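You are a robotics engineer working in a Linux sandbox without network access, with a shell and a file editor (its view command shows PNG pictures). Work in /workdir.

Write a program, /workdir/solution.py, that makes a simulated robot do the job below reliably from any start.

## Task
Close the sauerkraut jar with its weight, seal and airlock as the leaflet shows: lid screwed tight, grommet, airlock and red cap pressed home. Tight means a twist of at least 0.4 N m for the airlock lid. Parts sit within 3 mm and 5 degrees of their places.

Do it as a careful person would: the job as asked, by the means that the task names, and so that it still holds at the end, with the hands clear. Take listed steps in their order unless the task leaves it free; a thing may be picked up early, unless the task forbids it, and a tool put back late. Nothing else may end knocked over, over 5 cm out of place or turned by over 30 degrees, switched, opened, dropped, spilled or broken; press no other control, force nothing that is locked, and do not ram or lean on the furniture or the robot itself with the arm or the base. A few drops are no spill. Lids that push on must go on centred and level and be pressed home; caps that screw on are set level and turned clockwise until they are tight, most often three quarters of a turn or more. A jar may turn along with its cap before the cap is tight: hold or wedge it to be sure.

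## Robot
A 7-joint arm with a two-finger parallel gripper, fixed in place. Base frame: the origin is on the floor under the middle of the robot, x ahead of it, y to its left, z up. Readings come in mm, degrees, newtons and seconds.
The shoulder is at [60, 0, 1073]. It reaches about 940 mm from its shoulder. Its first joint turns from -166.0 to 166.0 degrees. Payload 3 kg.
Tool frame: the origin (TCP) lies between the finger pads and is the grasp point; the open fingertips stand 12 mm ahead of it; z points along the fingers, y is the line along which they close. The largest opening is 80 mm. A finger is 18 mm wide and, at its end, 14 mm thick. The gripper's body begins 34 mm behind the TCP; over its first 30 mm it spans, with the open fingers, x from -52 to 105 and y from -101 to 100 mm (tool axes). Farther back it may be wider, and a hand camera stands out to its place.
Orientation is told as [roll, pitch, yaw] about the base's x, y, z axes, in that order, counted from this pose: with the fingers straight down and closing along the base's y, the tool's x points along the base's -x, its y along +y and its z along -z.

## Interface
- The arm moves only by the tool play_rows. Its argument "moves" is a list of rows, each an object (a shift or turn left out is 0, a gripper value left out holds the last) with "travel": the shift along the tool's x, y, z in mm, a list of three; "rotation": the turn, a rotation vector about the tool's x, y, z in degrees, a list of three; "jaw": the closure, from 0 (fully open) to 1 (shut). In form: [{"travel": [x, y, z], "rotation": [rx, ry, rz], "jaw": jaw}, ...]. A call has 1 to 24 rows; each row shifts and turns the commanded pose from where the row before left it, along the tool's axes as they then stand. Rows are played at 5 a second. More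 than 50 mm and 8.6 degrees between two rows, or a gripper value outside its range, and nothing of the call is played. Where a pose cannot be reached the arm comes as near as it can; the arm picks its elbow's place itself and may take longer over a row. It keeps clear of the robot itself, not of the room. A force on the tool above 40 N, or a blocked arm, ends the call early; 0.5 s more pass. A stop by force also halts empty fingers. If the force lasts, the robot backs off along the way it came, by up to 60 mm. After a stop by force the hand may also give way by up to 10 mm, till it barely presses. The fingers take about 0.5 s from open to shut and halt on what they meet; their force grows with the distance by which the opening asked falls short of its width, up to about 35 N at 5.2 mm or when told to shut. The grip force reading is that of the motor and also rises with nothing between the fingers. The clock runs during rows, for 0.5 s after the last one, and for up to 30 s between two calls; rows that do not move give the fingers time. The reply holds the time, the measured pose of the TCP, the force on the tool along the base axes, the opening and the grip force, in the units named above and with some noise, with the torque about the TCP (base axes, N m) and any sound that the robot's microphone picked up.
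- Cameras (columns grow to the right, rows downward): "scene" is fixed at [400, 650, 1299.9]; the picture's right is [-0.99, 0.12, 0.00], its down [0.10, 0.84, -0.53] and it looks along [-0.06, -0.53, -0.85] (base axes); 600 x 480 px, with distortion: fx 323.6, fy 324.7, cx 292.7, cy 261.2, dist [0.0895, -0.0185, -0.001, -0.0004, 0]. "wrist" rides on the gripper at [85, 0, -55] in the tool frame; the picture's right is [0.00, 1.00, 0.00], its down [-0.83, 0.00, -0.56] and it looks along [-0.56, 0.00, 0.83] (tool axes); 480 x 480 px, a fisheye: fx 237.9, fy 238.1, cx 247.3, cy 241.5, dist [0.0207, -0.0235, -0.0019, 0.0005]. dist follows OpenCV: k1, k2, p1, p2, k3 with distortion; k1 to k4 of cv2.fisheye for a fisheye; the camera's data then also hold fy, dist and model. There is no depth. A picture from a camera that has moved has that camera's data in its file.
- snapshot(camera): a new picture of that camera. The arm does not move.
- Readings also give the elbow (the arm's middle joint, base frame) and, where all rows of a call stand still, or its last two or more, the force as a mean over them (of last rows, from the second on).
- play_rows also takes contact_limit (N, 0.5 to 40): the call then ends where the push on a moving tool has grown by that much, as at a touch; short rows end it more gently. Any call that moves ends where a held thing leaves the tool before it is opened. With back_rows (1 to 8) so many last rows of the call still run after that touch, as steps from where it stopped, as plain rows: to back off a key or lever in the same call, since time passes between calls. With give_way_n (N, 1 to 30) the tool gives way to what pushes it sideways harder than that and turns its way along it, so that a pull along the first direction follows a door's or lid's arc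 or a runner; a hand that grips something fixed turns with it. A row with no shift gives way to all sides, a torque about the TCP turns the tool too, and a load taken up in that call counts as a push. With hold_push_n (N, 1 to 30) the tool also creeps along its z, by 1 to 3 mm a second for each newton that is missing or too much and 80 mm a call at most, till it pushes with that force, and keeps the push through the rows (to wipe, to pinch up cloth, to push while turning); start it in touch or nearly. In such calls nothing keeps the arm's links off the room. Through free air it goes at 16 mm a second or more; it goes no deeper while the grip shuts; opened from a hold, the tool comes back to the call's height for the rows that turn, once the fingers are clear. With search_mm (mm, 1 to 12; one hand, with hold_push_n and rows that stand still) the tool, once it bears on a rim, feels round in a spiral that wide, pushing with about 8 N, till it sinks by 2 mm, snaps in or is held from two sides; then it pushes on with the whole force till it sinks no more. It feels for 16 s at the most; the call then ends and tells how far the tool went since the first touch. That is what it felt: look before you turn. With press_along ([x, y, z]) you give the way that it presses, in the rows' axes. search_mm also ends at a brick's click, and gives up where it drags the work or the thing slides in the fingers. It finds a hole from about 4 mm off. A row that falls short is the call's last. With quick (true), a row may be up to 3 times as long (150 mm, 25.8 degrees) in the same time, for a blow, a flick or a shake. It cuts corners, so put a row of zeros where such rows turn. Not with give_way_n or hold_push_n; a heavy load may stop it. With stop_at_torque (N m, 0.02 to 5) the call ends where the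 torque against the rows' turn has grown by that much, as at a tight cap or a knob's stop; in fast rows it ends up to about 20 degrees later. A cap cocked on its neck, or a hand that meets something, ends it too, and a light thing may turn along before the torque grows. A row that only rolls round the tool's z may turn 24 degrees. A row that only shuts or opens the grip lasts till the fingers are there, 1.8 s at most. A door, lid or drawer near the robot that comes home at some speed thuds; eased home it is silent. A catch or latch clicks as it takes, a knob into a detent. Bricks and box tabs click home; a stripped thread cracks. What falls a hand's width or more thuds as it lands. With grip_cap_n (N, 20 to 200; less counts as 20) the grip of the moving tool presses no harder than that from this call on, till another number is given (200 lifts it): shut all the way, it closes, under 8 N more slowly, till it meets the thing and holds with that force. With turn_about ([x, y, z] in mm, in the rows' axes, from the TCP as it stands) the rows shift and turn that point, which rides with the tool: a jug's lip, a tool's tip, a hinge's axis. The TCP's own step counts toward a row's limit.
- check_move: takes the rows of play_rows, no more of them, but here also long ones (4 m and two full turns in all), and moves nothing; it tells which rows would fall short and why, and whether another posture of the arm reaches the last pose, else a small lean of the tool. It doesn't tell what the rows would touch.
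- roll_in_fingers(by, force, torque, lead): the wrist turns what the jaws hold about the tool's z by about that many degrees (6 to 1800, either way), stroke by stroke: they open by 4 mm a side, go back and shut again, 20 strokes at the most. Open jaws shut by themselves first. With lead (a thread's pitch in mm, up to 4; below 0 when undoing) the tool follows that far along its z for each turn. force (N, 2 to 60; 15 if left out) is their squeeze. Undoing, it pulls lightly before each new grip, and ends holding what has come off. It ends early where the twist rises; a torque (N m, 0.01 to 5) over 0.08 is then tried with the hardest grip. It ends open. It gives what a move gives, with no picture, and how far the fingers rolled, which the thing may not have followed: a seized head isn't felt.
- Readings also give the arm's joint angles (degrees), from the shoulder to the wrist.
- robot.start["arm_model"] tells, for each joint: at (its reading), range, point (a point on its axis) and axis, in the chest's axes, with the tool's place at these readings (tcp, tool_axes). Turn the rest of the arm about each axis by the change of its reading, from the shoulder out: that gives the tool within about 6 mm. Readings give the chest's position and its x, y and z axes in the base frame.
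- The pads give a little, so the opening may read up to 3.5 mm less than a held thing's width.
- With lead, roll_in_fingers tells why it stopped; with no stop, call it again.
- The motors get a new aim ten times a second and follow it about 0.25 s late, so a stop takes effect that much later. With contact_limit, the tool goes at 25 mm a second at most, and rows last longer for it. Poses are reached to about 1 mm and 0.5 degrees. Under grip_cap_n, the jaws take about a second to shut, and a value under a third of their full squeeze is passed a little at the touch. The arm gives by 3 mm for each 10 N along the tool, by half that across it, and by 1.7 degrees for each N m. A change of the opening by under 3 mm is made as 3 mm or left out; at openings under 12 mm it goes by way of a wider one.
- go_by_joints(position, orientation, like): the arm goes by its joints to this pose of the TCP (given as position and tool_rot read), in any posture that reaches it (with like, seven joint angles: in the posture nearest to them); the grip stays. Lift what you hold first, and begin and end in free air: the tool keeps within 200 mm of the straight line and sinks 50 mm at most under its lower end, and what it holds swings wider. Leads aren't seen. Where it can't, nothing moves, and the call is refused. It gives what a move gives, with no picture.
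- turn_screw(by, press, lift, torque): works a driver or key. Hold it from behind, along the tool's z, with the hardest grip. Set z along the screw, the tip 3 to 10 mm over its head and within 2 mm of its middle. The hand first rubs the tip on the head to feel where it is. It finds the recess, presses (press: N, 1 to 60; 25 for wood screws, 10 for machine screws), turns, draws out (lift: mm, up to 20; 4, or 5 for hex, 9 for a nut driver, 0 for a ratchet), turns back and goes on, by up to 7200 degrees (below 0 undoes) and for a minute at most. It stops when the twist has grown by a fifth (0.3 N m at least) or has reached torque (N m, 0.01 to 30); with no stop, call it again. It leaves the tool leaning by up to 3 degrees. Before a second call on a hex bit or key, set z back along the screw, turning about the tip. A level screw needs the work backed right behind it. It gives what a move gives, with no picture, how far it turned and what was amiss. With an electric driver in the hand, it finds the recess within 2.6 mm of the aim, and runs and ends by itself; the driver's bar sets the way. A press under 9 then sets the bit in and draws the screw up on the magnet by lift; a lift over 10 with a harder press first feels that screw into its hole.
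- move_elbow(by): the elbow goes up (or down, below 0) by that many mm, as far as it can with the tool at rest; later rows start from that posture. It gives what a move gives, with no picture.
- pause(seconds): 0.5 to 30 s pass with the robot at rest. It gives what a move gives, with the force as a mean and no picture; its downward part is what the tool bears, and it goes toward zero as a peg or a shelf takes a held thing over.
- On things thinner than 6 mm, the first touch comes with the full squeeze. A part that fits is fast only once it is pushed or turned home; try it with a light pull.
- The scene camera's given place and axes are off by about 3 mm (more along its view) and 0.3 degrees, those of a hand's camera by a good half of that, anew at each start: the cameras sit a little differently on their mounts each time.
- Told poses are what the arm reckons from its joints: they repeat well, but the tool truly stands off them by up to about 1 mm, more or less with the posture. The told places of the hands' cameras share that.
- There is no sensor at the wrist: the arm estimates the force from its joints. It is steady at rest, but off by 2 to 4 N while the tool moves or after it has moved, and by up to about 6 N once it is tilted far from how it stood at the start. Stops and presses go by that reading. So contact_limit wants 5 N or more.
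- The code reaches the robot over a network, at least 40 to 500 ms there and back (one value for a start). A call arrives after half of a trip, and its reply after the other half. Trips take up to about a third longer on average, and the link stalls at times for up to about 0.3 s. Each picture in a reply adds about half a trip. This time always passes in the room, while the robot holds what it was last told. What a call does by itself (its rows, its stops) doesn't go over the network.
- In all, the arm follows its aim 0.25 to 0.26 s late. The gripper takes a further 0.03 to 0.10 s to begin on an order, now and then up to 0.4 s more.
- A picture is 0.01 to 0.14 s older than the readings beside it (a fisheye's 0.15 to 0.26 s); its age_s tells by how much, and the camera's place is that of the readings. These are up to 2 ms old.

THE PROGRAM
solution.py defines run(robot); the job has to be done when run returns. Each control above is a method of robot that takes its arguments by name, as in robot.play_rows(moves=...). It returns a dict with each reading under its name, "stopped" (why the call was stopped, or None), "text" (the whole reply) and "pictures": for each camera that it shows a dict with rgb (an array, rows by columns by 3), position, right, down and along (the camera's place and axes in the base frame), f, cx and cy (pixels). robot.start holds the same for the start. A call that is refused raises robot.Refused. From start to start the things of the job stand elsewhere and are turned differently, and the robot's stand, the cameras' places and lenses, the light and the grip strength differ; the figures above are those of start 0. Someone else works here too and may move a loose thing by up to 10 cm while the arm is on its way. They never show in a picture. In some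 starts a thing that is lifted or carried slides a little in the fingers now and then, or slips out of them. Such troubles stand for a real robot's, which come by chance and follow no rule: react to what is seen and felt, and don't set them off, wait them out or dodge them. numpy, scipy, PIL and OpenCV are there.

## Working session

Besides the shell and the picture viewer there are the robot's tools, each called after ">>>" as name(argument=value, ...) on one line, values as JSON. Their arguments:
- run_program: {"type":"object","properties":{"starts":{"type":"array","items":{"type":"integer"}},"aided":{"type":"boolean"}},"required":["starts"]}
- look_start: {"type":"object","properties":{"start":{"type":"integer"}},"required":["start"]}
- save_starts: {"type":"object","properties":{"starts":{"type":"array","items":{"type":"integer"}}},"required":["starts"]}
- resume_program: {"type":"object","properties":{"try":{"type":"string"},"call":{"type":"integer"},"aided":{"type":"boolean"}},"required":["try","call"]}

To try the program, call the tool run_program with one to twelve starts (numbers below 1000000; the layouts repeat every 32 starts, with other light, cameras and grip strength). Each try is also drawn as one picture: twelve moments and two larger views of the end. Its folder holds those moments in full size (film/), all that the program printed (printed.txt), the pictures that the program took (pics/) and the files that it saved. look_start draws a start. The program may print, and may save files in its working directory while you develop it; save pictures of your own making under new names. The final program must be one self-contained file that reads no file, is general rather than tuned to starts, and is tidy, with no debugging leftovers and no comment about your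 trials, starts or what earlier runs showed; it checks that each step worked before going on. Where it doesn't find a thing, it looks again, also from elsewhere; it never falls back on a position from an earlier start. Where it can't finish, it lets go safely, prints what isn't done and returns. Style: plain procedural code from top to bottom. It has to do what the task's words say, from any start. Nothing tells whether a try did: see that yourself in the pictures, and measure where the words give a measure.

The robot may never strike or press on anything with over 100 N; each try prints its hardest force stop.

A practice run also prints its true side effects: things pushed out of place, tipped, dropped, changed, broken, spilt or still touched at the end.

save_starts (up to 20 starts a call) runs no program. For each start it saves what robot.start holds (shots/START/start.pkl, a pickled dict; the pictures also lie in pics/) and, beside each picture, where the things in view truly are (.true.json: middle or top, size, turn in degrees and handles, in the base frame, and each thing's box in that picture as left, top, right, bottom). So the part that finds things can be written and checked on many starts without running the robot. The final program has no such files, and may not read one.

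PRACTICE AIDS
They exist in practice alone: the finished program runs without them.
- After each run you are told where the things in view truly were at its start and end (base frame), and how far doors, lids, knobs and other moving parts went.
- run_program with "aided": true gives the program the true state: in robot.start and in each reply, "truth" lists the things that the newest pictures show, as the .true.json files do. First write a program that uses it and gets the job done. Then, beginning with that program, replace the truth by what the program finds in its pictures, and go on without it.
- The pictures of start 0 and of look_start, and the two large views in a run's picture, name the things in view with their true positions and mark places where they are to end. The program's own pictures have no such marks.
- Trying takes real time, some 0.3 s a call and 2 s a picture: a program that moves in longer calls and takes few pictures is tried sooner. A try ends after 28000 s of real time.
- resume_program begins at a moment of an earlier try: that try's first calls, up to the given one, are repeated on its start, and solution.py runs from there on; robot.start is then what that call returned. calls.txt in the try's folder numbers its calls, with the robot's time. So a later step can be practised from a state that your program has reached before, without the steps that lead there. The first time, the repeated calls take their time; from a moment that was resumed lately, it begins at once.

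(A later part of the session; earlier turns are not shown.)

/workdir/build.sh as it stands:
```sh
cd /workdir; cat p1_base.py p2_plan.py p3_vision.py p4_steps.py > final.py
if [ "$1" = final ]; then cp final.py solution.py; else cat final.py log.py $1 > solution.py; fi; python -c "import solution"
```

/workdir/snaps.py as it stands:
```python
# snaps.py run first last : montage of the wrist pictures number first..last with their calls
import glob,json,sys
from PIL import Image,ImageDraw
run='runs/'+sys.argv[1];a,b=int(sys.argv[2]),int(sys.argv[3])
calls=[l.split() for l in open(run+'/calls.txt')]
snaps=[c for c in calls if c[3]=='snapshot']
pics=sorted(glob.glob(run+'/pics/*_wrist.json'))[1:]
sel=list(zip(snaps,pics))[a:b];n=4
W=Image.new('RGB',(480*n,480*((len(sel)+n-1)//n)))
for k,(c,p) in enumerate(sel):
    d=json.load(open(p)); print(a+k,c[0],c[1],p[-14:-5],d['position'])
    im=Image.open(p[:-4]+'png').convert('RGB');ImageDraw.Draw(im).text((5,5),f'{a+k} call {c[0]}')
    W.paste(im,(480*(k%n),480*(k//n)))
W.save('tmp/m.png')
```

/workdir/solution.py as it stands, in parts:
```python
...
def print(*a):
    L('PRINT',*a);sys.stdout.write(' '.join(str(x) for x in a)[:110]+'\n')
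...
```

>>> run_program(starts=[41006,61422,61358,60494,61166,50062], aided=true)

```text
start 41006: the program ran to its end; ended at 32 s after 22 calls; force stops 0; side effects: none; picture: runs/071_start41006/film.png
truly, at the start (base frame, mm): glass pickling weight middle [8.0, 681.0, 758.0], turned -169.0 degrees; jar seal middle [143.0, 551.0, 746.0], turned -59.0 degrees; airlock float middle [243.0, 770.0, 765.0], turned -74.0 degrees; airlock lid middle [362.0, 796.0, 758.0], turned 176.0 degrees; rubber grommet middle [237.0, 631.0, 749.0], turned -41.0 degrees; airlock body middle [500.0, 652.0, 757.0], turned -166.0 degrees; airlock cap middle [171.0, 797.0, 746.0], turned -91.0 degrees
truly, at the end (base frame, mm): glass pickling weight middle [8.0, 681.0, 758.0], turned -169.0 degrees; jar seal middle [143.0, 551.0, 746.0], turned -59.0 degrees; airlock float middle [243.0, 770.0, 765.0], turned -74.0 degrees; airlock lid middle [362.0, 796.0, 758.0], turned 176.0 degrees; rubber grommet middle [237.0, 631.0, 749.0], turned -41.0 degrees; airlock body middle [500.0, 652.0, 757.0], turned -166.0 degrees; airlock cap middle [171.0, 797.0, 746.0], turned -91.0 degrees
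False [ 66 -40  47 133  28  78 100] F[-0.  0.  0.]; True [100 -41  48 132  29  79  99] F[1. 0. 0.]; True [154 -60   1 110   1 130  -4] F[-0.  0.  1.]; True [ 68 -60   0 110   0 130  -2] F[-1. -0.  0.]; True [ 67 -15   3 125   1  70  -1] F[-0.  0.  0.]; [342. 630. 740.]

start 61422: the program ran to its end; ended at 29 s after 22 calls; force stops 0; side effects: none; picture: runs/071_start61422/film.png
truly, at the start (base frame, mm): glass pickling weight middle [8.0, 681.0, 758.0], turned -169.0 degrees; jar seal middle [143.0, 551.0, 746.0], turned -59.0 degrees; airlock float middle [243.0, 770.0, 765.0], turned -74.0 degrees; airlock lid middle [362.0, 796.0, 758.0], turned 176.0 degrees; rubber grommet middle [237.0, 631.0, 749.0], turned -41.0 degrees; airlock body middle [500.0, 652.0, 757.0], turned -166.0 degrees; airlock cap middle [171.0, 797.0, 746.0], turned -91.0 degrees
truly, at the end (base frame, mm): glass pickling weight middle [8.0, 681.0, 758.0], turned -169.0 degrees; jar seal middle [143.0, 551.0, 746.0], turned -59.0 degrees; airlock float middle [243.0, 770.0, 765.0], turned -74.0 degrees; airlock lid middle [362.0, 796.0, 758.0], turned 176.0 degrees; rubber grommet middle [237.0, 631.0, 749.0], turned -41.0 degrees; airlock body middle [500.0, 652.0, 757.0], turned -166.0 degrees; airlock cap middle [171.0, 797.0, 746.0], turned -91.0 degrees
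False [ 55 -41  62 136  38  70  95] F[0. 0. 0.]; True [ 90 -41  62 137  38  70  95] F[0. 1. 1.]; True [154 -60   1 110   1 130  -5] F[0. 1. 1.]; True [ 68 -60   0 110   0 130  -2] F[-1.  1.  0.]; True [ 67 -15   2 125   0  70  -1] F[0. 0. 1.]; [342. 626. 740.]

start 61358: the program ran to its end; ended at 33 s after 22 calls; force stops 0; side effects: none; picture: runs/071_start61358/film.png
truly, at the start (base frame, mm): glass pickling weight middle [8.0, 681.0, 758.0], turned -169.0 degrees; jar seal middle [143.0, 551.0, 746.0], turned -59.0 degrees; airlock float middle [243.0, 770.0, 765.0], turned -74.0 degrees; airlock lid middle [362.0, 796.0, 758.0], turned 176.0 degrees; rubber grommet middle [237.0, 631.0, 749.0], turned -41.0 degrees; airlock body middle [500.0, 652.0, 757.0], turned -166.0 degrees; airlock cap middle [171.0, 797.0, 746.0], turned -91.0 degrees
truly, at the end (base frame, mm): glass pickling weight middle [8.0, 681.0, 758.0], turned -169.0 degrees; jar seal middle [143.0, 551.0, 746.0], turned -59.0 degrees; airlock float middle [243.0, 770.0, 765.0], turned -74.0 degrees; airlock lid middle [362.0, 796.0, 758.0], turned 176.0 degrees; rubber grommet middle [237.0, 631.0, 749.0], turned -41.0 degrees; airlock body middle [500.0, 652.0, 757.0], turned -166.0 degrees; airlock cap middle [171.0, 797.0, 746.0], turned -91.0 degrees
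False [ 54 -38  61 138  36  67  93] F[0. 0. 0.]; True [ 89 -38  62 138  36  67  93] F[ 0. -1.  0.]; True [154 -60   1 110   1 130  -4] F[-0. -1.  0.]; True [ 68 -60   0 110   0 130  -2] F[0. 0. 0.]; True [ 67 -15   3 125   1  70   0] F[ 0. -1. -1.]; [342. 626. 740.]

start 60494: the program ran to its end; ended at 25 s after 18 calls; force stops 0; side effects: none; picture: runs/071_start60494/film.png
truly, at the start (base frame, mm): glass pickling weight middle [8.0, 681.0, 758.0], turned -169.0 degrees; jar seal middle [143.0, 551.0, 746.0], turned -59.0 degrees; airlock float middle [243.0, 770.0, 765.0], turned -74.0 degrees; airlock lid middle [362.0, 796.0, 758.0], turned 176.0 degrees; rubber grommet middle [237.0, 631.0, 749.0], turned -41.0 degrees; airlock body middle [500.0, 652.0, 757.0], turned -166.0 degrees; airlock cap middle [171.0, 797.0, 746.0], turned -91.0 degrees
truly, at the end (base frame, mm): glass pickling weight middle [8.0, 681.0, 758.0], turned -169.0 degrees; jar seal middle [143.0, 551.0, 746.0], turned -59.0 degrees; airlock float middle [243.0, 770.0, 765.0], turned -74.0 degrees; airlock lid middle [362.0, 796.0, 758.0], turned 176.0 degrees; rubber grommet middle [237.0, 631.0, 749.0], turned -41.0 degrees; airlock body middle [500.0, 652.0, 757.0], turned -166.0 degrees; airlock cap middle [171.0, 797.0, 746.0], turned -91.0 degrees
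True [ 69 -15   1 125   0  70   0] F[-2.  1.  1.]; [342. 626. 740.]

start 61166: the program ran to its end; ended at 26 s after 18 calls; force stops 0; side effects: none; picture: runs/071_start61166/film.png
truly, at the start (base frame, mm): glass pickling weight middle [8.0, 681.0, 758.0], turned -169.0 degrees; jar seal middle [143.0, 551.0, 746.0], turned -59.0 degrees; airlock float middle [243.0, 770.0, 765.0], turned -74.0 degrees; airlock lid middle [362.0, 796.0, 758.0], turned 176.0 degrees; rubber grommet middle [237.0, 631.0, 749.0], turned -41.0 degrees; airlock body middle [500.0, 652.0, 757.0], turned -166.0 degrees; airlock cap middle [171.0, 797.0, 746.0], turned -91.0 degrees
truly, at the end (base frame, mm): glass pickling weight middle [8.0, 681.0, 758.0], turned -169.0 degrees; jar seal middle [143.0, 551.0, 746.0], turned -59.0 degrees; airlock float middle [243.0, 770.0, 765.0], turned -74.0 degrees; airlock lid middle [362.0, 796.0, 758.0], turned 176.0 degrees; rubber grommet middle [237.0, 631.0, 749.0], turned -41.0 degrees; airlock body middle [500.0, 652.0, 757.0], turned -166.0 degrees; airlock cap middle [171.0, 797.0, 746.0], turned -91.0 degrees
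True [ 66 -15   4 125   1  70  -1] F[-0. -1.  1.]; [342. 626. 740.]

start 50062: the program ran to its end; ended at 23 s after 18 calls; force stops 0; side effects: none; picture: runs/071_start50062/film.png
truly, at the start (base frame, mm): glass pickling weight middle [8.0, 681.0, 758.0], turned -169.0 degrees; jar seal middle [143.0, 551.0, 746.0], turned -59.0 degrees; airlock float middle [243.0, 770.0, 765.0], turned -74.0 degrees; airlock lid middle [362.0, 796.0, 758.0], turned 176.0 degrees; rubber grommet middle [237.0, 631.0, 749.0], turned -41.0 degrees; airlock body middle [500.0, 652.0, 757.0], turned -166.0 degrees; airlock cap middle [171.0, 797.0, 746.0], turned -91.0 degrees
truly, at the end (base frame, mm): glass pickling weight middle [8.0, 681.0, 758.0], turned -169.0 degrees; jar seal middle [143.0, 551.0, 746.0], turned -59.0 degrees; airlock float middle [243.0, 770.0, 765.0], turned -74.0 degrees; airlock lid middle [362.0, 796.0, 758.0], turned 176.0 degrees; rubber grommet middle [237.0, 631.0, 749.0], turned -41.0 degrees; airlock body middle [500.0, 652.0, 757.0], turned -166.0 degrees; airlock cap middle [171.0, 797.0, 746.0], turned -91.0 degrees
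True [ 68 -15   2 125   0  70   0] F[-0. -1. -1.]; [342. 622. 740.]
```

```bash
cd /workdir && sh build.sh final && cp solution.py tmp/final_072.py && diff solution.py tmp/final_063.py; awk 'length>120' solution.py | wc -l; python -c "
print([s%32 for s in (60046,70016,71009,72002,73027,74020,75013,76006,77031,78024,79017,80010)])"
```

```text
392,408d391
< def take_posture(joints):
<     places, axes, _ = forward(np.array([joints], float))
<     return swing_to(places[0], axes[0], np.array(joints, float))
< 
< 
< def come_to_front():
<     """Bring round a hand that starts behind the shoulder. If the camera's mast is in the way, pass inside it."""
<     x, y, _ = tool_pose()[0] - arm.points[0]
<     side = np.sign(y)
<     ready = [70 * side, -15, 0, 125, 0, 70, 0]
<     if x < 0 and not take_posture(ready):
<         away = np.add(now.reply["joint angles"], [35 * side, 0, 0, 0, 0, 0, 0])
<         folded = [[bearing * side, -60, 0, 110, 0, 130, 0] for bearing in (160, 70)]
<         if not all(take_posture(joints) for joints in (away, *folded, ready)):
<             raise Trouble("the arm cannot get round the camera's mast")
< 
< 
858d840
<     come_to_front()
0
[14, 0, 1, 2, 3, 4, 5, 6, 7, 8, 9, 10]
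```

>>> run_program(starts=[60046,70016,71009,72002,73027,74020,75013,76006,77031,78024,79017,80010], aided=false)

```text
start 60046: the program ran to its end; ended at 995 s after 566 calls; force stops 0; side effects: none; picture: runs/072_start60046/film.png
truly, at the start (base frame, mm): glass pickling weight middle [8.0, 681.0, 758.0], turned -169.0 degrees; jar seal middle [143.0, 551.0, 746.0], turned -59.0 degrees; airlock float middle [243.0, 770.0, 765.0], turned -74.0 degrees; airlock lid middle [362.0, 796.0, 758.0], turned 176.0 degrees; rubber grommet middle [237.0, 631.0, 749.0], turned -41.0 degrees; airlock body middle [500.0, 652.0, 757.0], turned -166.0 degrees; airlock cap middle [171.0, 797.0, 746.0], turned -91.0 degrees
truly, at the end (base frame, mm): airlock lid middle [350.0, 645.0, 921.0], turned -32.0 degrees; airlock body middle [350.0, 645.0, 974.0], turned 163.0 degrees; airlock cap middle [350.0, 645.0, 1013.0], turned -106.0 degrees; sauerkraut jar middle [350.0, 645.0, 832.0], turned -5.0 degrees
weight: seen 1.1 mm from its place
seal: seen 0.1 mm from its place
Trouble with the lid: the fingers met something on their way to the lid
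lid: tight at 0.89 N m
lid: seen 0.7 mm from its place
grommet: seen 0.2 mm from its place
body: seen 0.5 mm from its place
float: seen 0.7 mm from its place
cap: seen 0.4 mm from its place
The jar is closed

start 70016: the program ran to its end; ended at 901 s after 528 calls; force stops 0; side effects: none; picture: runs/072_start70016/film.png
truly, at the start (base frame, mm): glass pickling weight middle [829.0, 187.0, 758.0], turned -85.0 degrees; jar seal middle [760.0, 427.0, 746.0], turned -129.0 degrees; airlock float middle [666.0, 476.0, 765.0], turned 8.0 degrees; airlock lid middle [648.0, -45.0, 758.0], turned -5.0 degrees; rubber grommet middle [722.0, 192.0, 749.0], turned -58.0 degrees; airlock body middle [736.0, 291.0, 760.0], turned 50.0 degrees; airlock cap middle [408.0, 347.0, 746.0], turned -100.0 degrees; sauerkraut jar middle [645.0, 200.0, 832.0], turned -90.0 degrees
truly, at the end (base frame, mm): glass pickling weight middle [646.0, 199.0, 884.0], turned -89.0 degrees; airlock lid middle [645.0, 200.0, 921.0], turned -180.0 degrees; rubber grommet middle [645.0, 200.0, 940.0], turned -65.0 degrees; airlock body middle [645.0, 200.0, 974.0], turned -73.0 degrees; airlock cap middle [645.0, 200.0, 1013.0], turned -130.0 degrees; sauerkraut jar middle [645.0, 200.0, 832.0], turned -95.0 degrees
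weight: seen 1.4 mm from its place
seal: seen 0.5 mm from its place
lid: tight at 0.90 N m
lid: seen 0.3 mm from its place
grommet: seen 0.6 mm from its place
body: seen 1.0 mm from its place
float: seen 0.9 mm from its place
cap: seen 0.4 mm from its place
The jar is closed

start 71009: the program ran to its end; ended at 734 s after 472 calls; force stops 0; side effects: none; picture: runs/072_start71009/film.png
truly, at the start (base frame, mm): glass pickling weight middle [825.0, 250.0, 758.0], turned 95.0 degrees; jar seal middle [581.0, 276.0, 746.0], turned -163.0 degrees; airlock float middle [668.0, 277.0, 765.0], turned -47.0 degrees; airlock lid middle [773.0, -181.0, 758.0], turned -28.0 degrees; rubber grommet middle [811.0, 101.0, 749.0], turned -80.0 degrees; airlock body middle [872.0, 2.0, 757.0], turned -74.0 degrees; airlock cap middle [662.0, 135.0, 746.0], turned -172.0 degrees
truly, at the end (base frame, mm): glass pickling weight middle [696.0, 0.0, 884.0], turned 75.0 degrees; airlock lid middle [695.0, 0.0, 921.0], turned 96.0 degrees; rubber grommet middle [695.0, 0.0, 940.0], turned -104.0 degrees; airlock body middle [695.0, 0.0, 974.0], turned -102.0 degrees; airlock cap middle [695.0, 0.0, 1013.0], turned 173.0 degrees; sauerkraut jar middle [695.0, 0.0, 832.0], turned -95.0 degrees
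weight: seen 1.1 mm from its place
seal: seen 0.5 mm from its place
lid: tight at 0.90 N m
lid: seen 0.9 mm from its place
grommet: seen 0.4 mm from its place
body: seen 1.0 mm from its place
float: seen 0.5 mm from its place
cap: seen 1.1 mm from its place
The jar is closed

start 72002: the program ran to its end; ended at 1019 s after 587 calls; force stops 0; side effects: none; picture: runs/072_start72002/film.png
truly, at the start (base frame, mm): glass pickling weight middle [234.0, 489.0, 758.0], turned -85.0 degrees; jar seal middle [651.0, 554.0, 746.0], turned -59.0 degrees; airlock float middle [390.0, 312.0, 765.0], turned 95.0 degrees; airlock lid middle [868.0, 325.0, 758.0], turned -138.0 degrees; rubber grommet middle [601.0, 581.0, 750.0], turned -46.0 degrees; airlock body middle [653.0, 304.0, 757.0], turned 114.0 degrees; airlock cap middle [291.0, 630.0, 746.0], turned 75.0 degrees
truly, at the end (base frame, mm): airlock lid middle [491.0, 421.0, 921.0], turned -58.0 degrees; airlock body middle [491.0, 421.0, 974.0], turned 150.0 degrees; airlock cap middle [491.0, 421.0, 1013.0], turned 45.0 degrees; sauerkraut jar middle [491.0, 421.0, 832.0], turned -49.0 degrees
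weight: seen 0.9 mm from its place
seal: seen 0.4 mm from its place
lid: tight at 1.12 N m
lid: seen 1.0 mm from its place
Trouble with the grommet: stopped in row 6: the held thing left the tool; the commanded pose is now the measured one
grommet: seen 0.3 mm from its place
Trouble with the body: stopped in row 7: the held thing left the tool; the commanded pose is now the measured one
body: seen 1.3 mm from its place
float: seen 0.7 mm from its place
cap: seen 0.4 mm from its place
The jar is closed

start 73027: the program ran to its end; ended at 757 s after 492 calls; force stops 0; side effects: none; picture: runs/072_start73027/film.png
truly, at the start (base frame, mm): glass pickling weight middle [712.0, 412.0, 758.0], turned -155.0 degrees; jar seal middle [479.0, 425.0, 746.0], turned -128.0 degrees; airlock float middle [826.0, 107.0, 765.0], turned -133.0 degrees; airlock lid middle [644.0, -5.0, 758.0], turned -128.0 degrees; rubber grommet middle [813.0, -104.0, 749.0], turned -8.0 degrees; airlock body middle [801.0, 20.0, 757.0], turned 55.0 degrees; airlock cap middle [491.0, 277.0, 746.0], turned -122.0 degrees
truly, at the end (base frame, mm): glass pickling weight middle [695.0, 149.0, 884.0], turned -174.0 degrees; airlock lid middle [695.0, 150.0, 921.0], turned 56.0 degrees; airlock body middle [695.0, 150.0, 974.0], turned -94.0 degrees; airlock cap middle [695.0, 150.0, 1013.0], turned -137.0 degrees; sauerkraut jar middle [695.0, 150.0, 832.0], turned -95.0 degrees
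weight: seen 1.1 mm from its place
seal: seen 0.1 mm from its place
lid: tight at 1.07 N m
lid: seen 0.8 mm from its place
grommet: seen 0.9 mm from its place
body: seen 1.3 mm from its place
float: seen 0.6 mm from its place
cap: seen 0.4 mm from its place
The jar is closed

start 74020: the program ran to its end; ended at 1152 s after 601 calls; force stops 0; side effects: none; picture: runs/072_start74020/film.png
truly, at the start (base frame, mm): glass pickling weight middle [791.0, 272.0, 758.0], turned 126.0 degrees; jar seal middle [576.0, 377.0, 746.0], turned -45.0 degrees; airlock float middle [821.0, 143.0, 765.0], turned -149.0 degrees; airlock lid middle [546.0, -247.0, 758.0], turned 34.0 degrees; rubber grommet middle [708.0, 67.0, 749.0], turned 125.0 degrees; airlock body middle [696.0, -389.0, 757.0], turned 164.0 degrees; airlock cap middle [719.0, -105.0, 746.0], turned -48.0 degrees; sauerkraut jar middle [595.0, 0.0, 832.0], turned -90.0 degrees
truly, at the end (base frame, mm): glass pickling weight middle [595.0, 1.0, 884.0], turned 95.0 degrees; airlock lid middle [595.0, 0.0, 921.0], turned -117.0 degrees; rubber grommet middle [595.0, 0.0, 941.0], turned 96.0 degrees; airlock body middle [595.0, 0.0, 974.0], turned -111.0 degrees; airlock cap middle [595.0, 0.0, 1013.0], turned -34.0 degrees; sauerkraut jar middle [595.0, 0.0, 832.0], turned -95.0 degrees
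weight: seen 0.7 mm from its place
seal: seen 0.2 mm from its place
lid: tight at 1.03 N m
lid: seen 0.8 mm from its place
grommet: seen 1.2 mm from its place
Trouble with the body: stopped in row 1: the held thing left the tool; the commanded pose is now the measured one
body: seen 0.8 mm from its place
float: seen 0.7 mm from its place
cap: seen 0.5 mm from its place
The jar is closed

start 75013: the program ran to its end; ended at 872 s after 491 calls; force stops 0; side effects: none; picture: runs/072_start75013/film.png
truly, at the start (base frame, mm): glass pickling weight middle [406.0, 250.0, 758.0], turned -58.0 degrees; jar seal middle [750.0, 475.0, 746.0], turned -165.0 degrees; airlock float middle [597.0, 386.0, 765.0], turned 174.0 degrees; airlock lid middle [754.0, 179.0, 758.0], turned -176.0 degrees; rubber grommet middle [798.0, 292.0, 749.0], turned -97.0 degrees; airlock body middle [607.0, 15.0, 757.0], turned -94.0 degrees; airlock cap middle [529.0, 434.0, 746.0], turned 148.0 degrees; sauerkraut jar middle [595.0, 200.0, 832.0], turned -90.0 degrees
truly, at the end (base frame, mm): glass pickling weight middle [595.0, 198.0, 884.0], turned -152.0 degrees; airlock lid middle [595.0, 200.0, 921.0], turned 9.0 degrees; airlock body middle [595.0, 200.0, 974.0], turned -79.0 degrees; airlock cap middle [595.0, 200.0, 1013.0], turned 118.0 degrees; sauerkraut jar middle [595.0, 200.0, 832.0], turned -94.0 degrees
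weight: seen 2.6 mm from its place
seal: seen 0.2 mm from its place
lid: tight at 0.84 N m
lid: seen 0.5 mm from its place
Trouble with the grommet: stopped in row 5: the held thing left the tool; the commanded pose is now the measured one
grommet: seen 1.2 mm from its place
body: seen 0.8 mm from its place
float: seen 0.5 mm from its place
cap: seen 0.7 mm from its place
The jar is closed

start 76006: the program ran to its end; ended at 918 s after 523 calls; force stops 0; side effects: none; picture: runs/072_start76006/film.png
truly, at the start (base frame, mm): glass pickling weight middle [740.0, 369.0, 758.0], turned 132.0 degrees; jar seal middle [786.0, 208.0, 746.0], turned 143.0 degrees; airlock float middle [648.0, 318.0, 765.0], turned 125.0 degrees; airlock lid middle [638.0, -138.0, 758.0], turned -121.0 degrees; rubber grommet middle [612.0, 27.0, 757.0], turned 90.0 degrees; airlock body middle [800.0, -203.0, 757.0], turned -74.0 degrees; airlock cap middle [560.0, 347.0, 746.0], turned -127.0 degrees; sauerkraut jar middle [595.0, 100.0, 832.0], turned -90.0 degrees
truly, at the end (base frame, mm): glass pickling weight middle [594.0, 100.0, 884.0], turned 113.0 degrees; airlock lid middle [595.0, 100.0, 921.0], turned 81.0 degrees; airlock body middle [595.0, 100.0, 974.0], turned -42.0 degrees; airlock cap middle [595.0, 100.0, 1013.0], turned -157.0 degrees; sauerkraut jar middle [595.0, 100.0, 832.0], turned -94.0 degrees
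weight: seen 1.0 mm from its place
Trouble with the seal: stopped in row 7: the held thing left the tool; the commanded pose is now the measured one
seal: seen 0.1 mm from its place
Trouble with the lid: stopped in row 3: the held thing left the tool; the commanded pose is now the measured one
lid: tight at 0.90 N m
lid: seen 1.0 mm from its place
grommet: seen 0.7 mm from its place
body: seen 0.8 mm from its place
float: seen 0.6 mm from its place
cap: seen 1.0 mm from its place
The jar is closed

start 77031: the program ran to its end; ended at 1229 s after 696 calls; force stops 0; side effects: none; picture: runs/072_start77031/film.png
truly, at the start (base frame, mm): glass pickling weight middle [488.0, 362.0, 758.0], turned -52.0 degrees; jar seal middle [725.0, 331.0, 746.0], turned -151.0 degrees; airlock float middle [556.0, 469.0, 765.0], turned 106.0 degrees; airlock lid middle [602.0, -20.0, 758.0], turned -36.0 degrees; rubber grommet middle [840.0, 68.0, 749.0], turned -86.0 degrees; airlock body middle [746.0, 223.0, 757.0], turned -94.0 degrees; airlock cap middle [617.0, 361.0, 746.0], turned -1.0 degrees; sauerkraut jar middle [595.0, 200.0, 832.0], turned -90.0 degrees
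truly, at the end (base frame, mm): glass pickling weight middle [596.0, 200.0, 884.0], turned -72.0 degrees; airlock lid middle [595.0, 200.0, 921.0], turned 164.0 degrees; airlock body middle [595.0, 200.0, 974.0], turned -124.0 degrees; airlock cap middle [595.0, 200.0, 1013.0], turned -15.0 degrees; sauerkraut jar middle [595.0, 200.0, 832.0], turned -94.0 degrees; drying block middle [790.0, 61.0, 752.0], turned -110.0 degrees
weight: seen 1.1 mm from its place
seal: seen 0.2 mm from its place
lid: tight at 0.69 N m
lid: seen 0.6 mm from its place
Trouble with the grommet: there is no clear way
Trouble with the grommet: there is no clear way
Trouble with the grommet: stopped in row 8: the held thing left the tool; the commanded pose is now the measured one
Trouble with the grommet: stopped in row 3: the held thing left the tool; the commanded pose is now the measured one
grommet: seen 1.1 mm from its place
body: seen 0.8 mm from its place
float: seen 0.4 mm from its place
cap: seen 0.7 mm from its place
The jar is closed

start 78024: the program ran to its end; ended at 860 s after 484 calls; force stops 0; side effects: none; picture: runs/072_start78024/film.png
truly, at the start (base frame, mm): glass pickling weight middle [486.0, 68.0, 758.0], turned -17.0 degrees; jar seal middle [708.0, 213.0, 746.0], turned 110.0 degrees; airlock float middle [586.0, 205.0, 765.0], turned 25.0 degrees; airlock lid middle [599.0, -197.0, 758.0], turned 94.0 degrees; rubber grommet middle [861.0, -145.0, 749.0], turned 27.0 degrees; airlock body middle [814.0, 63.0, 757.0], turned 119.0 degrees; airlock cap middle [374.0, 155.0, 746.0], turned -128.0 degrees; sauerkraut jar middle [595.0, 0.0, 832.0], turned -90.0 degrees
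truly, at the end (base frame, mm): glass pickling weight middle [596.0, -1.0, 884.0], turned 54.0 degrees; airlock lid middle [595.0, 0.0, 921.0], turned -82.0 degrees; airlock body middle [595.0, 0.0, 974.0], turned -37.0 degrees; airlock cap middle [595.0, 0.0, 1013.0], turned 172.0 degrees; sauerkraut jar middle [595.0, 0.0, 832.0], turned -94.0 degrees
weight: seen 1.0 mm from its place
Trouble with the seal: the seal has moved
seal: seen 0.1 mm from its place
lid: tight at 0.86 N m
lid: seen 0.7 mm from its place
grommet: seen 0.1 mm from its place
body: seen 0.9 mm from its place
float: seen 0.5 mm from its place
cap: seen 0.4 mm from its place
The jar is closed

start 79017: the program ran to its end; ended at 937 s after 516 calls; force stops 0; side effects: none; picture: runs/072_start79017/film.png
truly, at the start (base frame, mm): glass pickling weight middle [637.0, 148.0, 758.0], turned 85.0 degrees; jar seal middle [749.0, 251.0, 746.0], turned -46.0 degrees; airlock float middle [759.0, 42.0, 765.0], turned 7.0 degrees; airlock lid middle [596.0, -163.0, 758.0], turned -128.0 degrees; rubber grommet middle [780.0, -129.0, 749.0], turned -19.0 degrees; airlock body middle [723.0, -235.0, 757.0], turned 34.0 degrees; airlock cap middle [448.0, 323.0, 746.0], turned 40.0 degrees; sauerkraut jar middle [645.0, 0.0, 832.0], turned -90.0 degrees
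truly, at the end (base frame, mm): glass pickling weight middle [646.0, -1.0, 884.0], turned 69.0 degrees; airlock lid middle [645.0, -1.0, 921.0], turned 59.0 degrees; rubber grommet middle [645.0, -1.0, 940.0], turned -10.0 degrees; airlock body middle [645.0, -1.0, 974.0], turned 80.0 degrees; airlock cap middle [645.0, -1.0, 1013.0], turned -110.0 degrees; sauerkraut jar middle [645.0, -1.0, 832.0], turned -91.0 degrees
weight: seen 0.6 mm from its place
seal: seen 0.3 mm from its place
Trouble with the lid: the lid has moved
lid: tight at 0.95 N m
lid: seen 1.1 mm from its place
grommet: seen 1.2 mm from its place
body: seen 0.6 mm from its place
float: seen 0.8 mm from its place
cap: seen 0.3 mm from its place
The jar is closed

start 80010: the program ran to its end; ended at 842 s after 506 calls; force stops 0; side effects: none; picture: runs/072_start80010/film.png
truly, at the start (base frame, mm): glass pickling weight middle [177.0, 749.0, 758.0], turned 0.0 degrees; jar seal middle [368.0, 685.0, 746.0], turned -50.0 degrees; airlock float middle [300.0, 581.0, 765.0], turned 37.0 degrees; airlock lid middle [579.0, 246.0, 758.0], turned -65.0 degrees; rubber grommet middle [638.0, 597.0, 749.0], turned 37.0 degrees; airlock body middle [738.0, 359.0, 757.0], turned 43.0 degrees; airlock cap middle [246.0, 429.0, 746.0], turned -92.0 degrees; sauerkraut jar middle [421.0, 492.0, 832.0], turned -45.0 degrees
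truly, at the end (base frame, mm): glass pickling weight middle [420.0, 492.0, 884.0], turned -35.0 degrees; airlock lid middle [421.0, 492.0, 921.0], turned 133.0 degrees; rubber grommet middle [420.0, 492.0, 941.0], turned 38.0 degrees; airlock body middle [420.0, 492.0, 974.0], turned -30.0 degrees; airlock cap middle [420.0, 492.0, 1013.0], turned -92.0 degrees; sauerkraut jar middle [421.0, 492.0, 832.0], turned -50.0 degrees
weight: seen 1.3 mm from its place
seal: seen 0.3 mm from its place
lid: tight at 0.88 N m
lid: seen 0.3 mm from its place
grommet: seen 0.6 mm from its place
body: seen 1.3 mm from its place
float: seen 0.6 mm from its place
cap: seen 0.4 mm from its place
The jar is closed
```

```bash
cd /workdir; python snaps.py 072_start77031 33 45; awk 'NR>=250 && NR<=350 {d=$2-p; printf "%s:%s(%.0f) ", $1,substr($4,1,2),d} {p=$2} END {print ""}' runs/072_start77031/calls.txt
```

```text
33 298 494.5 341_wrist [775.6, -292.6, 1008.6]
34 303 501.6 346_wrist [775.8, -291.8, 1009.1]
35 309 511.6 353_wrist [818.5, -220.8, 948.3]
36 315 520.6 359_wrist [754.3, -327.1, 1009.4]
37 321 539.9 366_wrist [819.0, -219.5, 947.2]
38 327 549.1 372_wrist [754.7, -325.6, 1007.6]
39 333 566.5 379_wrist [817.4, -220.4, 947.0]
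40 339 575.8 385_wrist [755.5, -327.5, 1007.4]
41 345 585.8 391_wrist [778.2, -292.7, 1009.3]
42 350 593.0 396_wrist [777.7, -293.4, 1011.5]
43 356 602.4 403_wrist [819.3, -223.1, 948.8]
44 362 612.4 409_wrist [755.3, -329.0, 1009.2]
250:pl(1) 251:pl(1) 252:pl(1) 253:pl(1) 254:pl(1) 255:pl(1) 256:pl(1) 257:pl(1) 258:pl(1) 259:pl(1) 260:pl(2) 261:pl(2) 262:pl(2) 263:pl(1) 264:pl(1) 265:pl(1) 266:pl(1) 267:pl(1) 268:pl(1) 269:pl(1) 270:pl(1) 271:pl(1) 272:pl(1) 273:pl(1) 274:pl(1) 275:pl(1) 276:pl(1) 277:pl(1) 278:pl(1) 279:pl(1) 280:pl(1) 281:pl(1) 282:pl(2) 283:pl(1) 284:pl(3) 285:pl(1) 286:pa(1) 287:sn(0) 288:pl(1) 289:pl(6) 290:pl(1) 291:pa(1) 292:sn(0) 293:pl(2) 294:pl(1) 295:pl(5) 296:pl(2) 297:pa(1) 298:sn(0) 299:pl(2) 300:pl(2) 301:pl(2) 302:pa(1) 303:sn(0) 304:pl(3) 305:pl(1) 306:pl(2) 307:pl(2) 308:pa(1) 309:sn(0) 310:pl(2) 311:pl(2) 312:pl(3) 313:pl(1) 314:pa(1) 315:sn(0) 316:pl(4) 317:pl(8) 318:pl(3) 319:pl(2) 320:pa(1) 321:sn(0) 322:pl(2) 323:pl(2) 324:pl(3) 325:pl(2) 326:pa(1) 327:sn(0) 328:pl(4) 329:pl(8) 330:pl(3) 331:pl(2) 332:pa(1) 333:sn(0) 334:pl(2) 335:pl(2) 336:pl(3) 337:pl(2) 338:pa(1) 339:sn(0) 340:pl(4) 341:pl(1) 342:pl(2) 343:pl(1) 344:pa(1) 345:sn(0) 346:pl(2) 347:pl(2) 348:pl(2) 349:pa(1) 350:sn(0) 
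```

View /workdir/tmp/m.png

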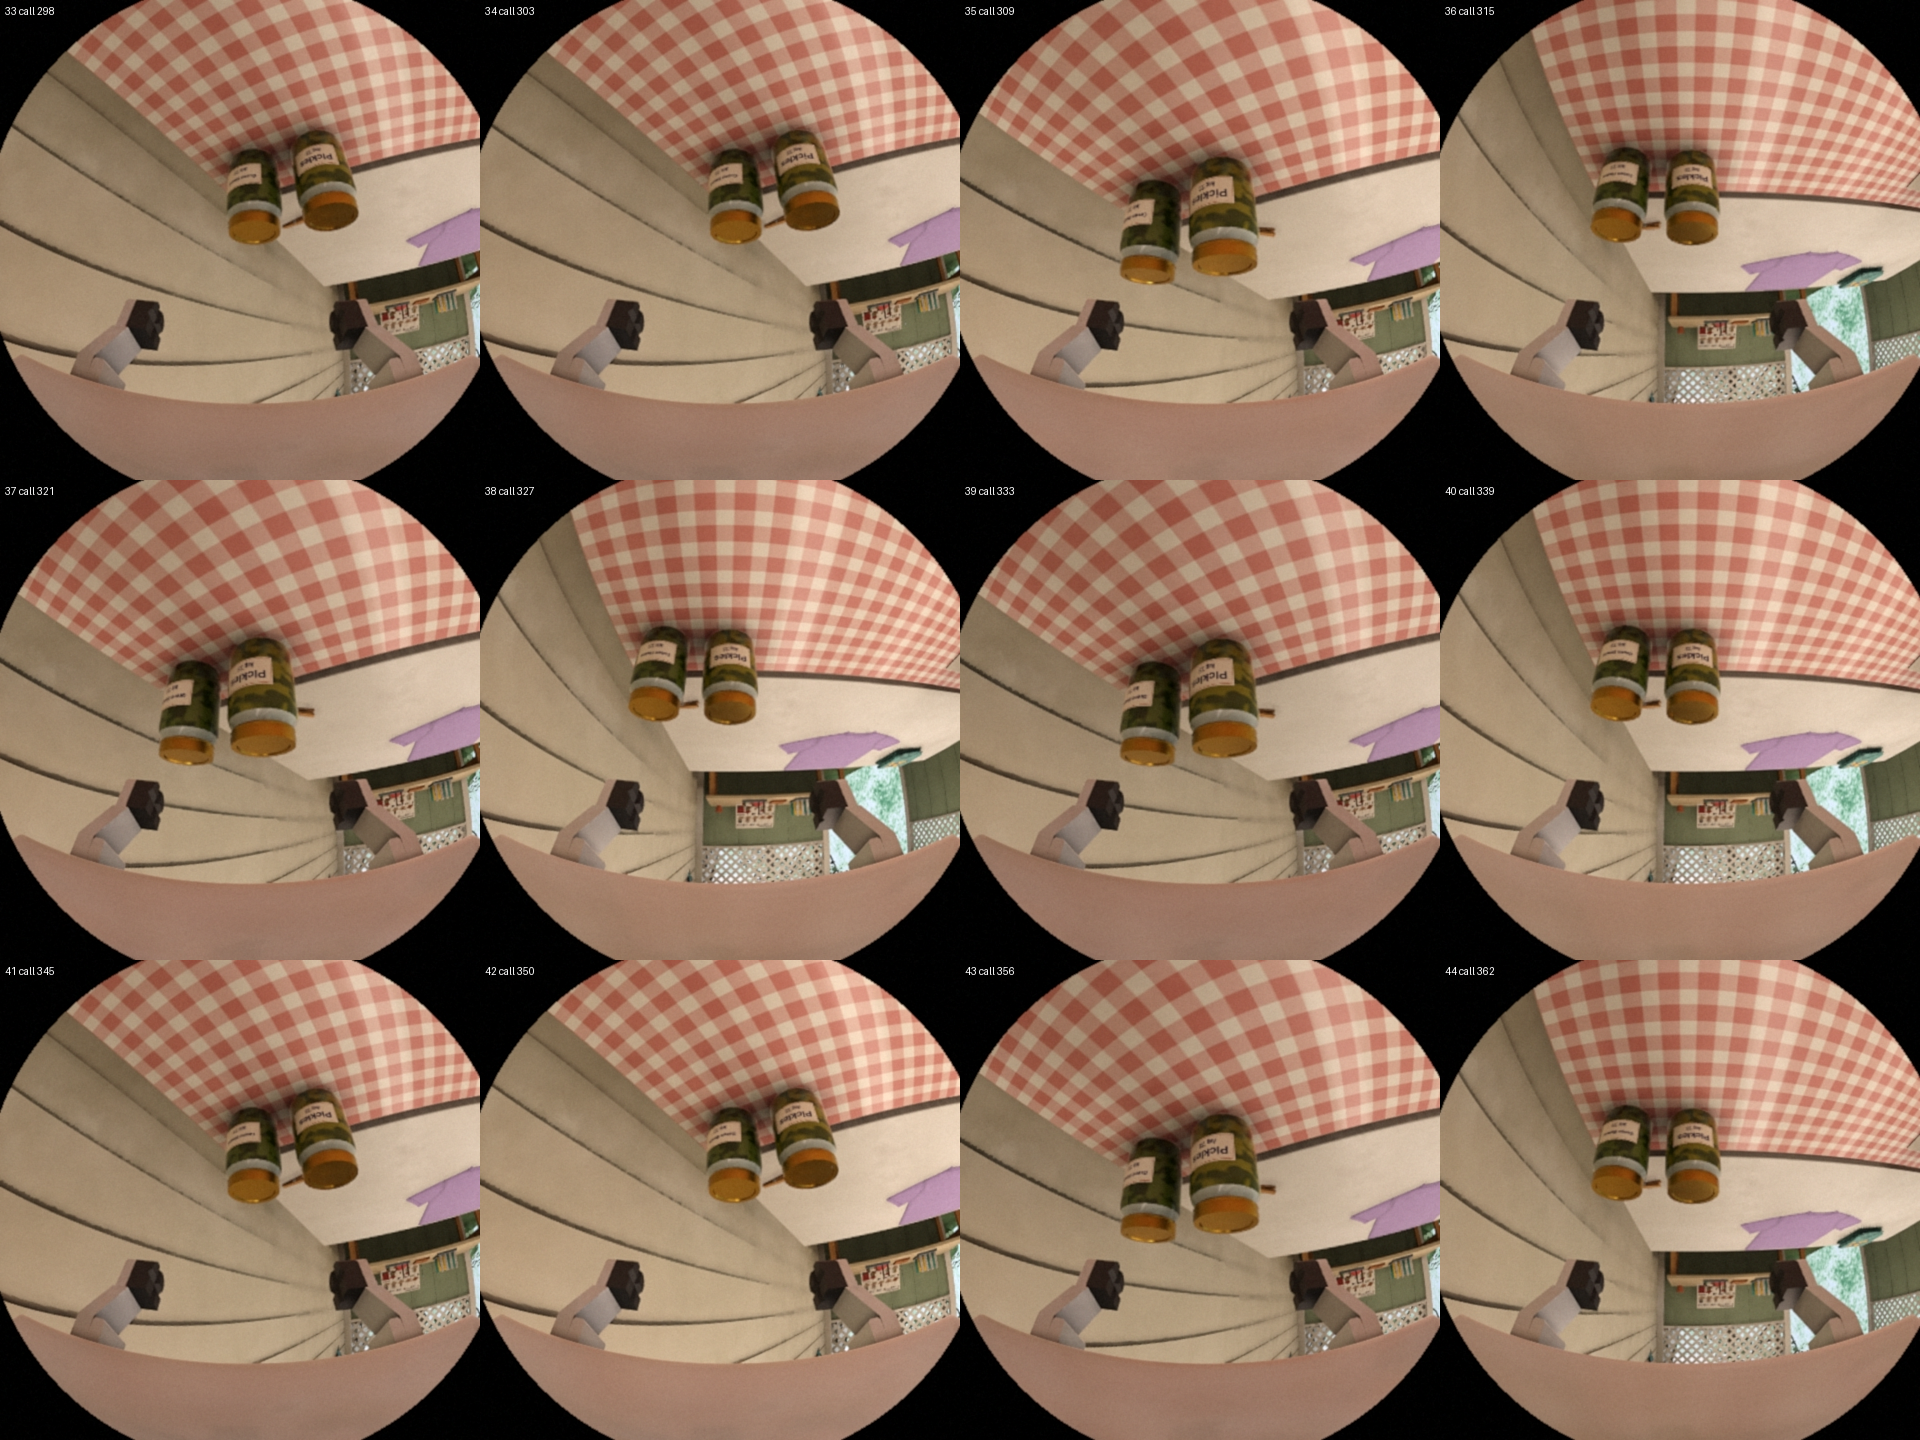

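```bash
cd /workdir; ls; wc -l p1_base.py p2_plan.py p3_vision.py p4_steps.py solution.py; cmp solution.py tmp/final_072.py && echo same; cat runs/072_start77031/printed.txt | head -60
```

```text
build.sh
cache.py
cam.py
data.py
dev.py
dev0.py
edit.py
ex0.py
ex1.py
ex2.py
ex3.py
ex4.py
ex5.py
ex6.py
ex7.py
ex8.py
ex_state.py
final.py
kin0.py
lg.sh
lib0.py
log.py
mkres.py
mont.py
off.py
offp.py
p1_base.py
p2_plan.py
p3_vision.py
p4_steps.py
pics
res.sh
rl.sh
runs
shots
show.py
snaps.py
solution.py
start0
stat1.py
stat2.py
t1.py
t10.py
t11.py
t2.py
t20.py
t21.py
t22.py
t23.py
t24.py
t3.py
t30.py
t31.py
t32.py
t33.py
t34.py
t35.py
t36.py
t37.py
t38.py
t39.py
t4.py
t40.py
t41.py
t42.py
t43.py
t5.py
t50.py
t51.py
t52.py
t53.py
t54.py
t55.py
t56.py
t57.py
t58.py
t59.py
t6.py
t60.py
t61.py
t62.py
t63.py
t64.py
t65.py
t66.py
t67.py
t68.py
t7.py
t8.py
t9.py
tmp
   146 p1_base.py
   276 p2_plan.py
   382 p3_vision.py
   624 p4_steps.py
  1428 solution.py
  2856 total
same
weight: seen 1.1 mm from its place
seal: seen 0.2 mm from its place
lid: tight at 0.69 N m
lid: seen 0.6 mm from its place
Trouble with the grommet: there is no clear way
Trouble with the grommet: there is no clear way
Trouble with the grommet: stopped in row 8: the held thing left the tool; the commanded pose is now the measured one
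Trouble with the grommet: stopped in row 3: the held thing left the tool; the commanded pose is now the measured one
grommet: seen 1.1 mm from its place
body: seen 0.8 mm from its place
float: seen 0.4 mm from its place
cap: seen 0.7 mm from its place
The jar is closed
```

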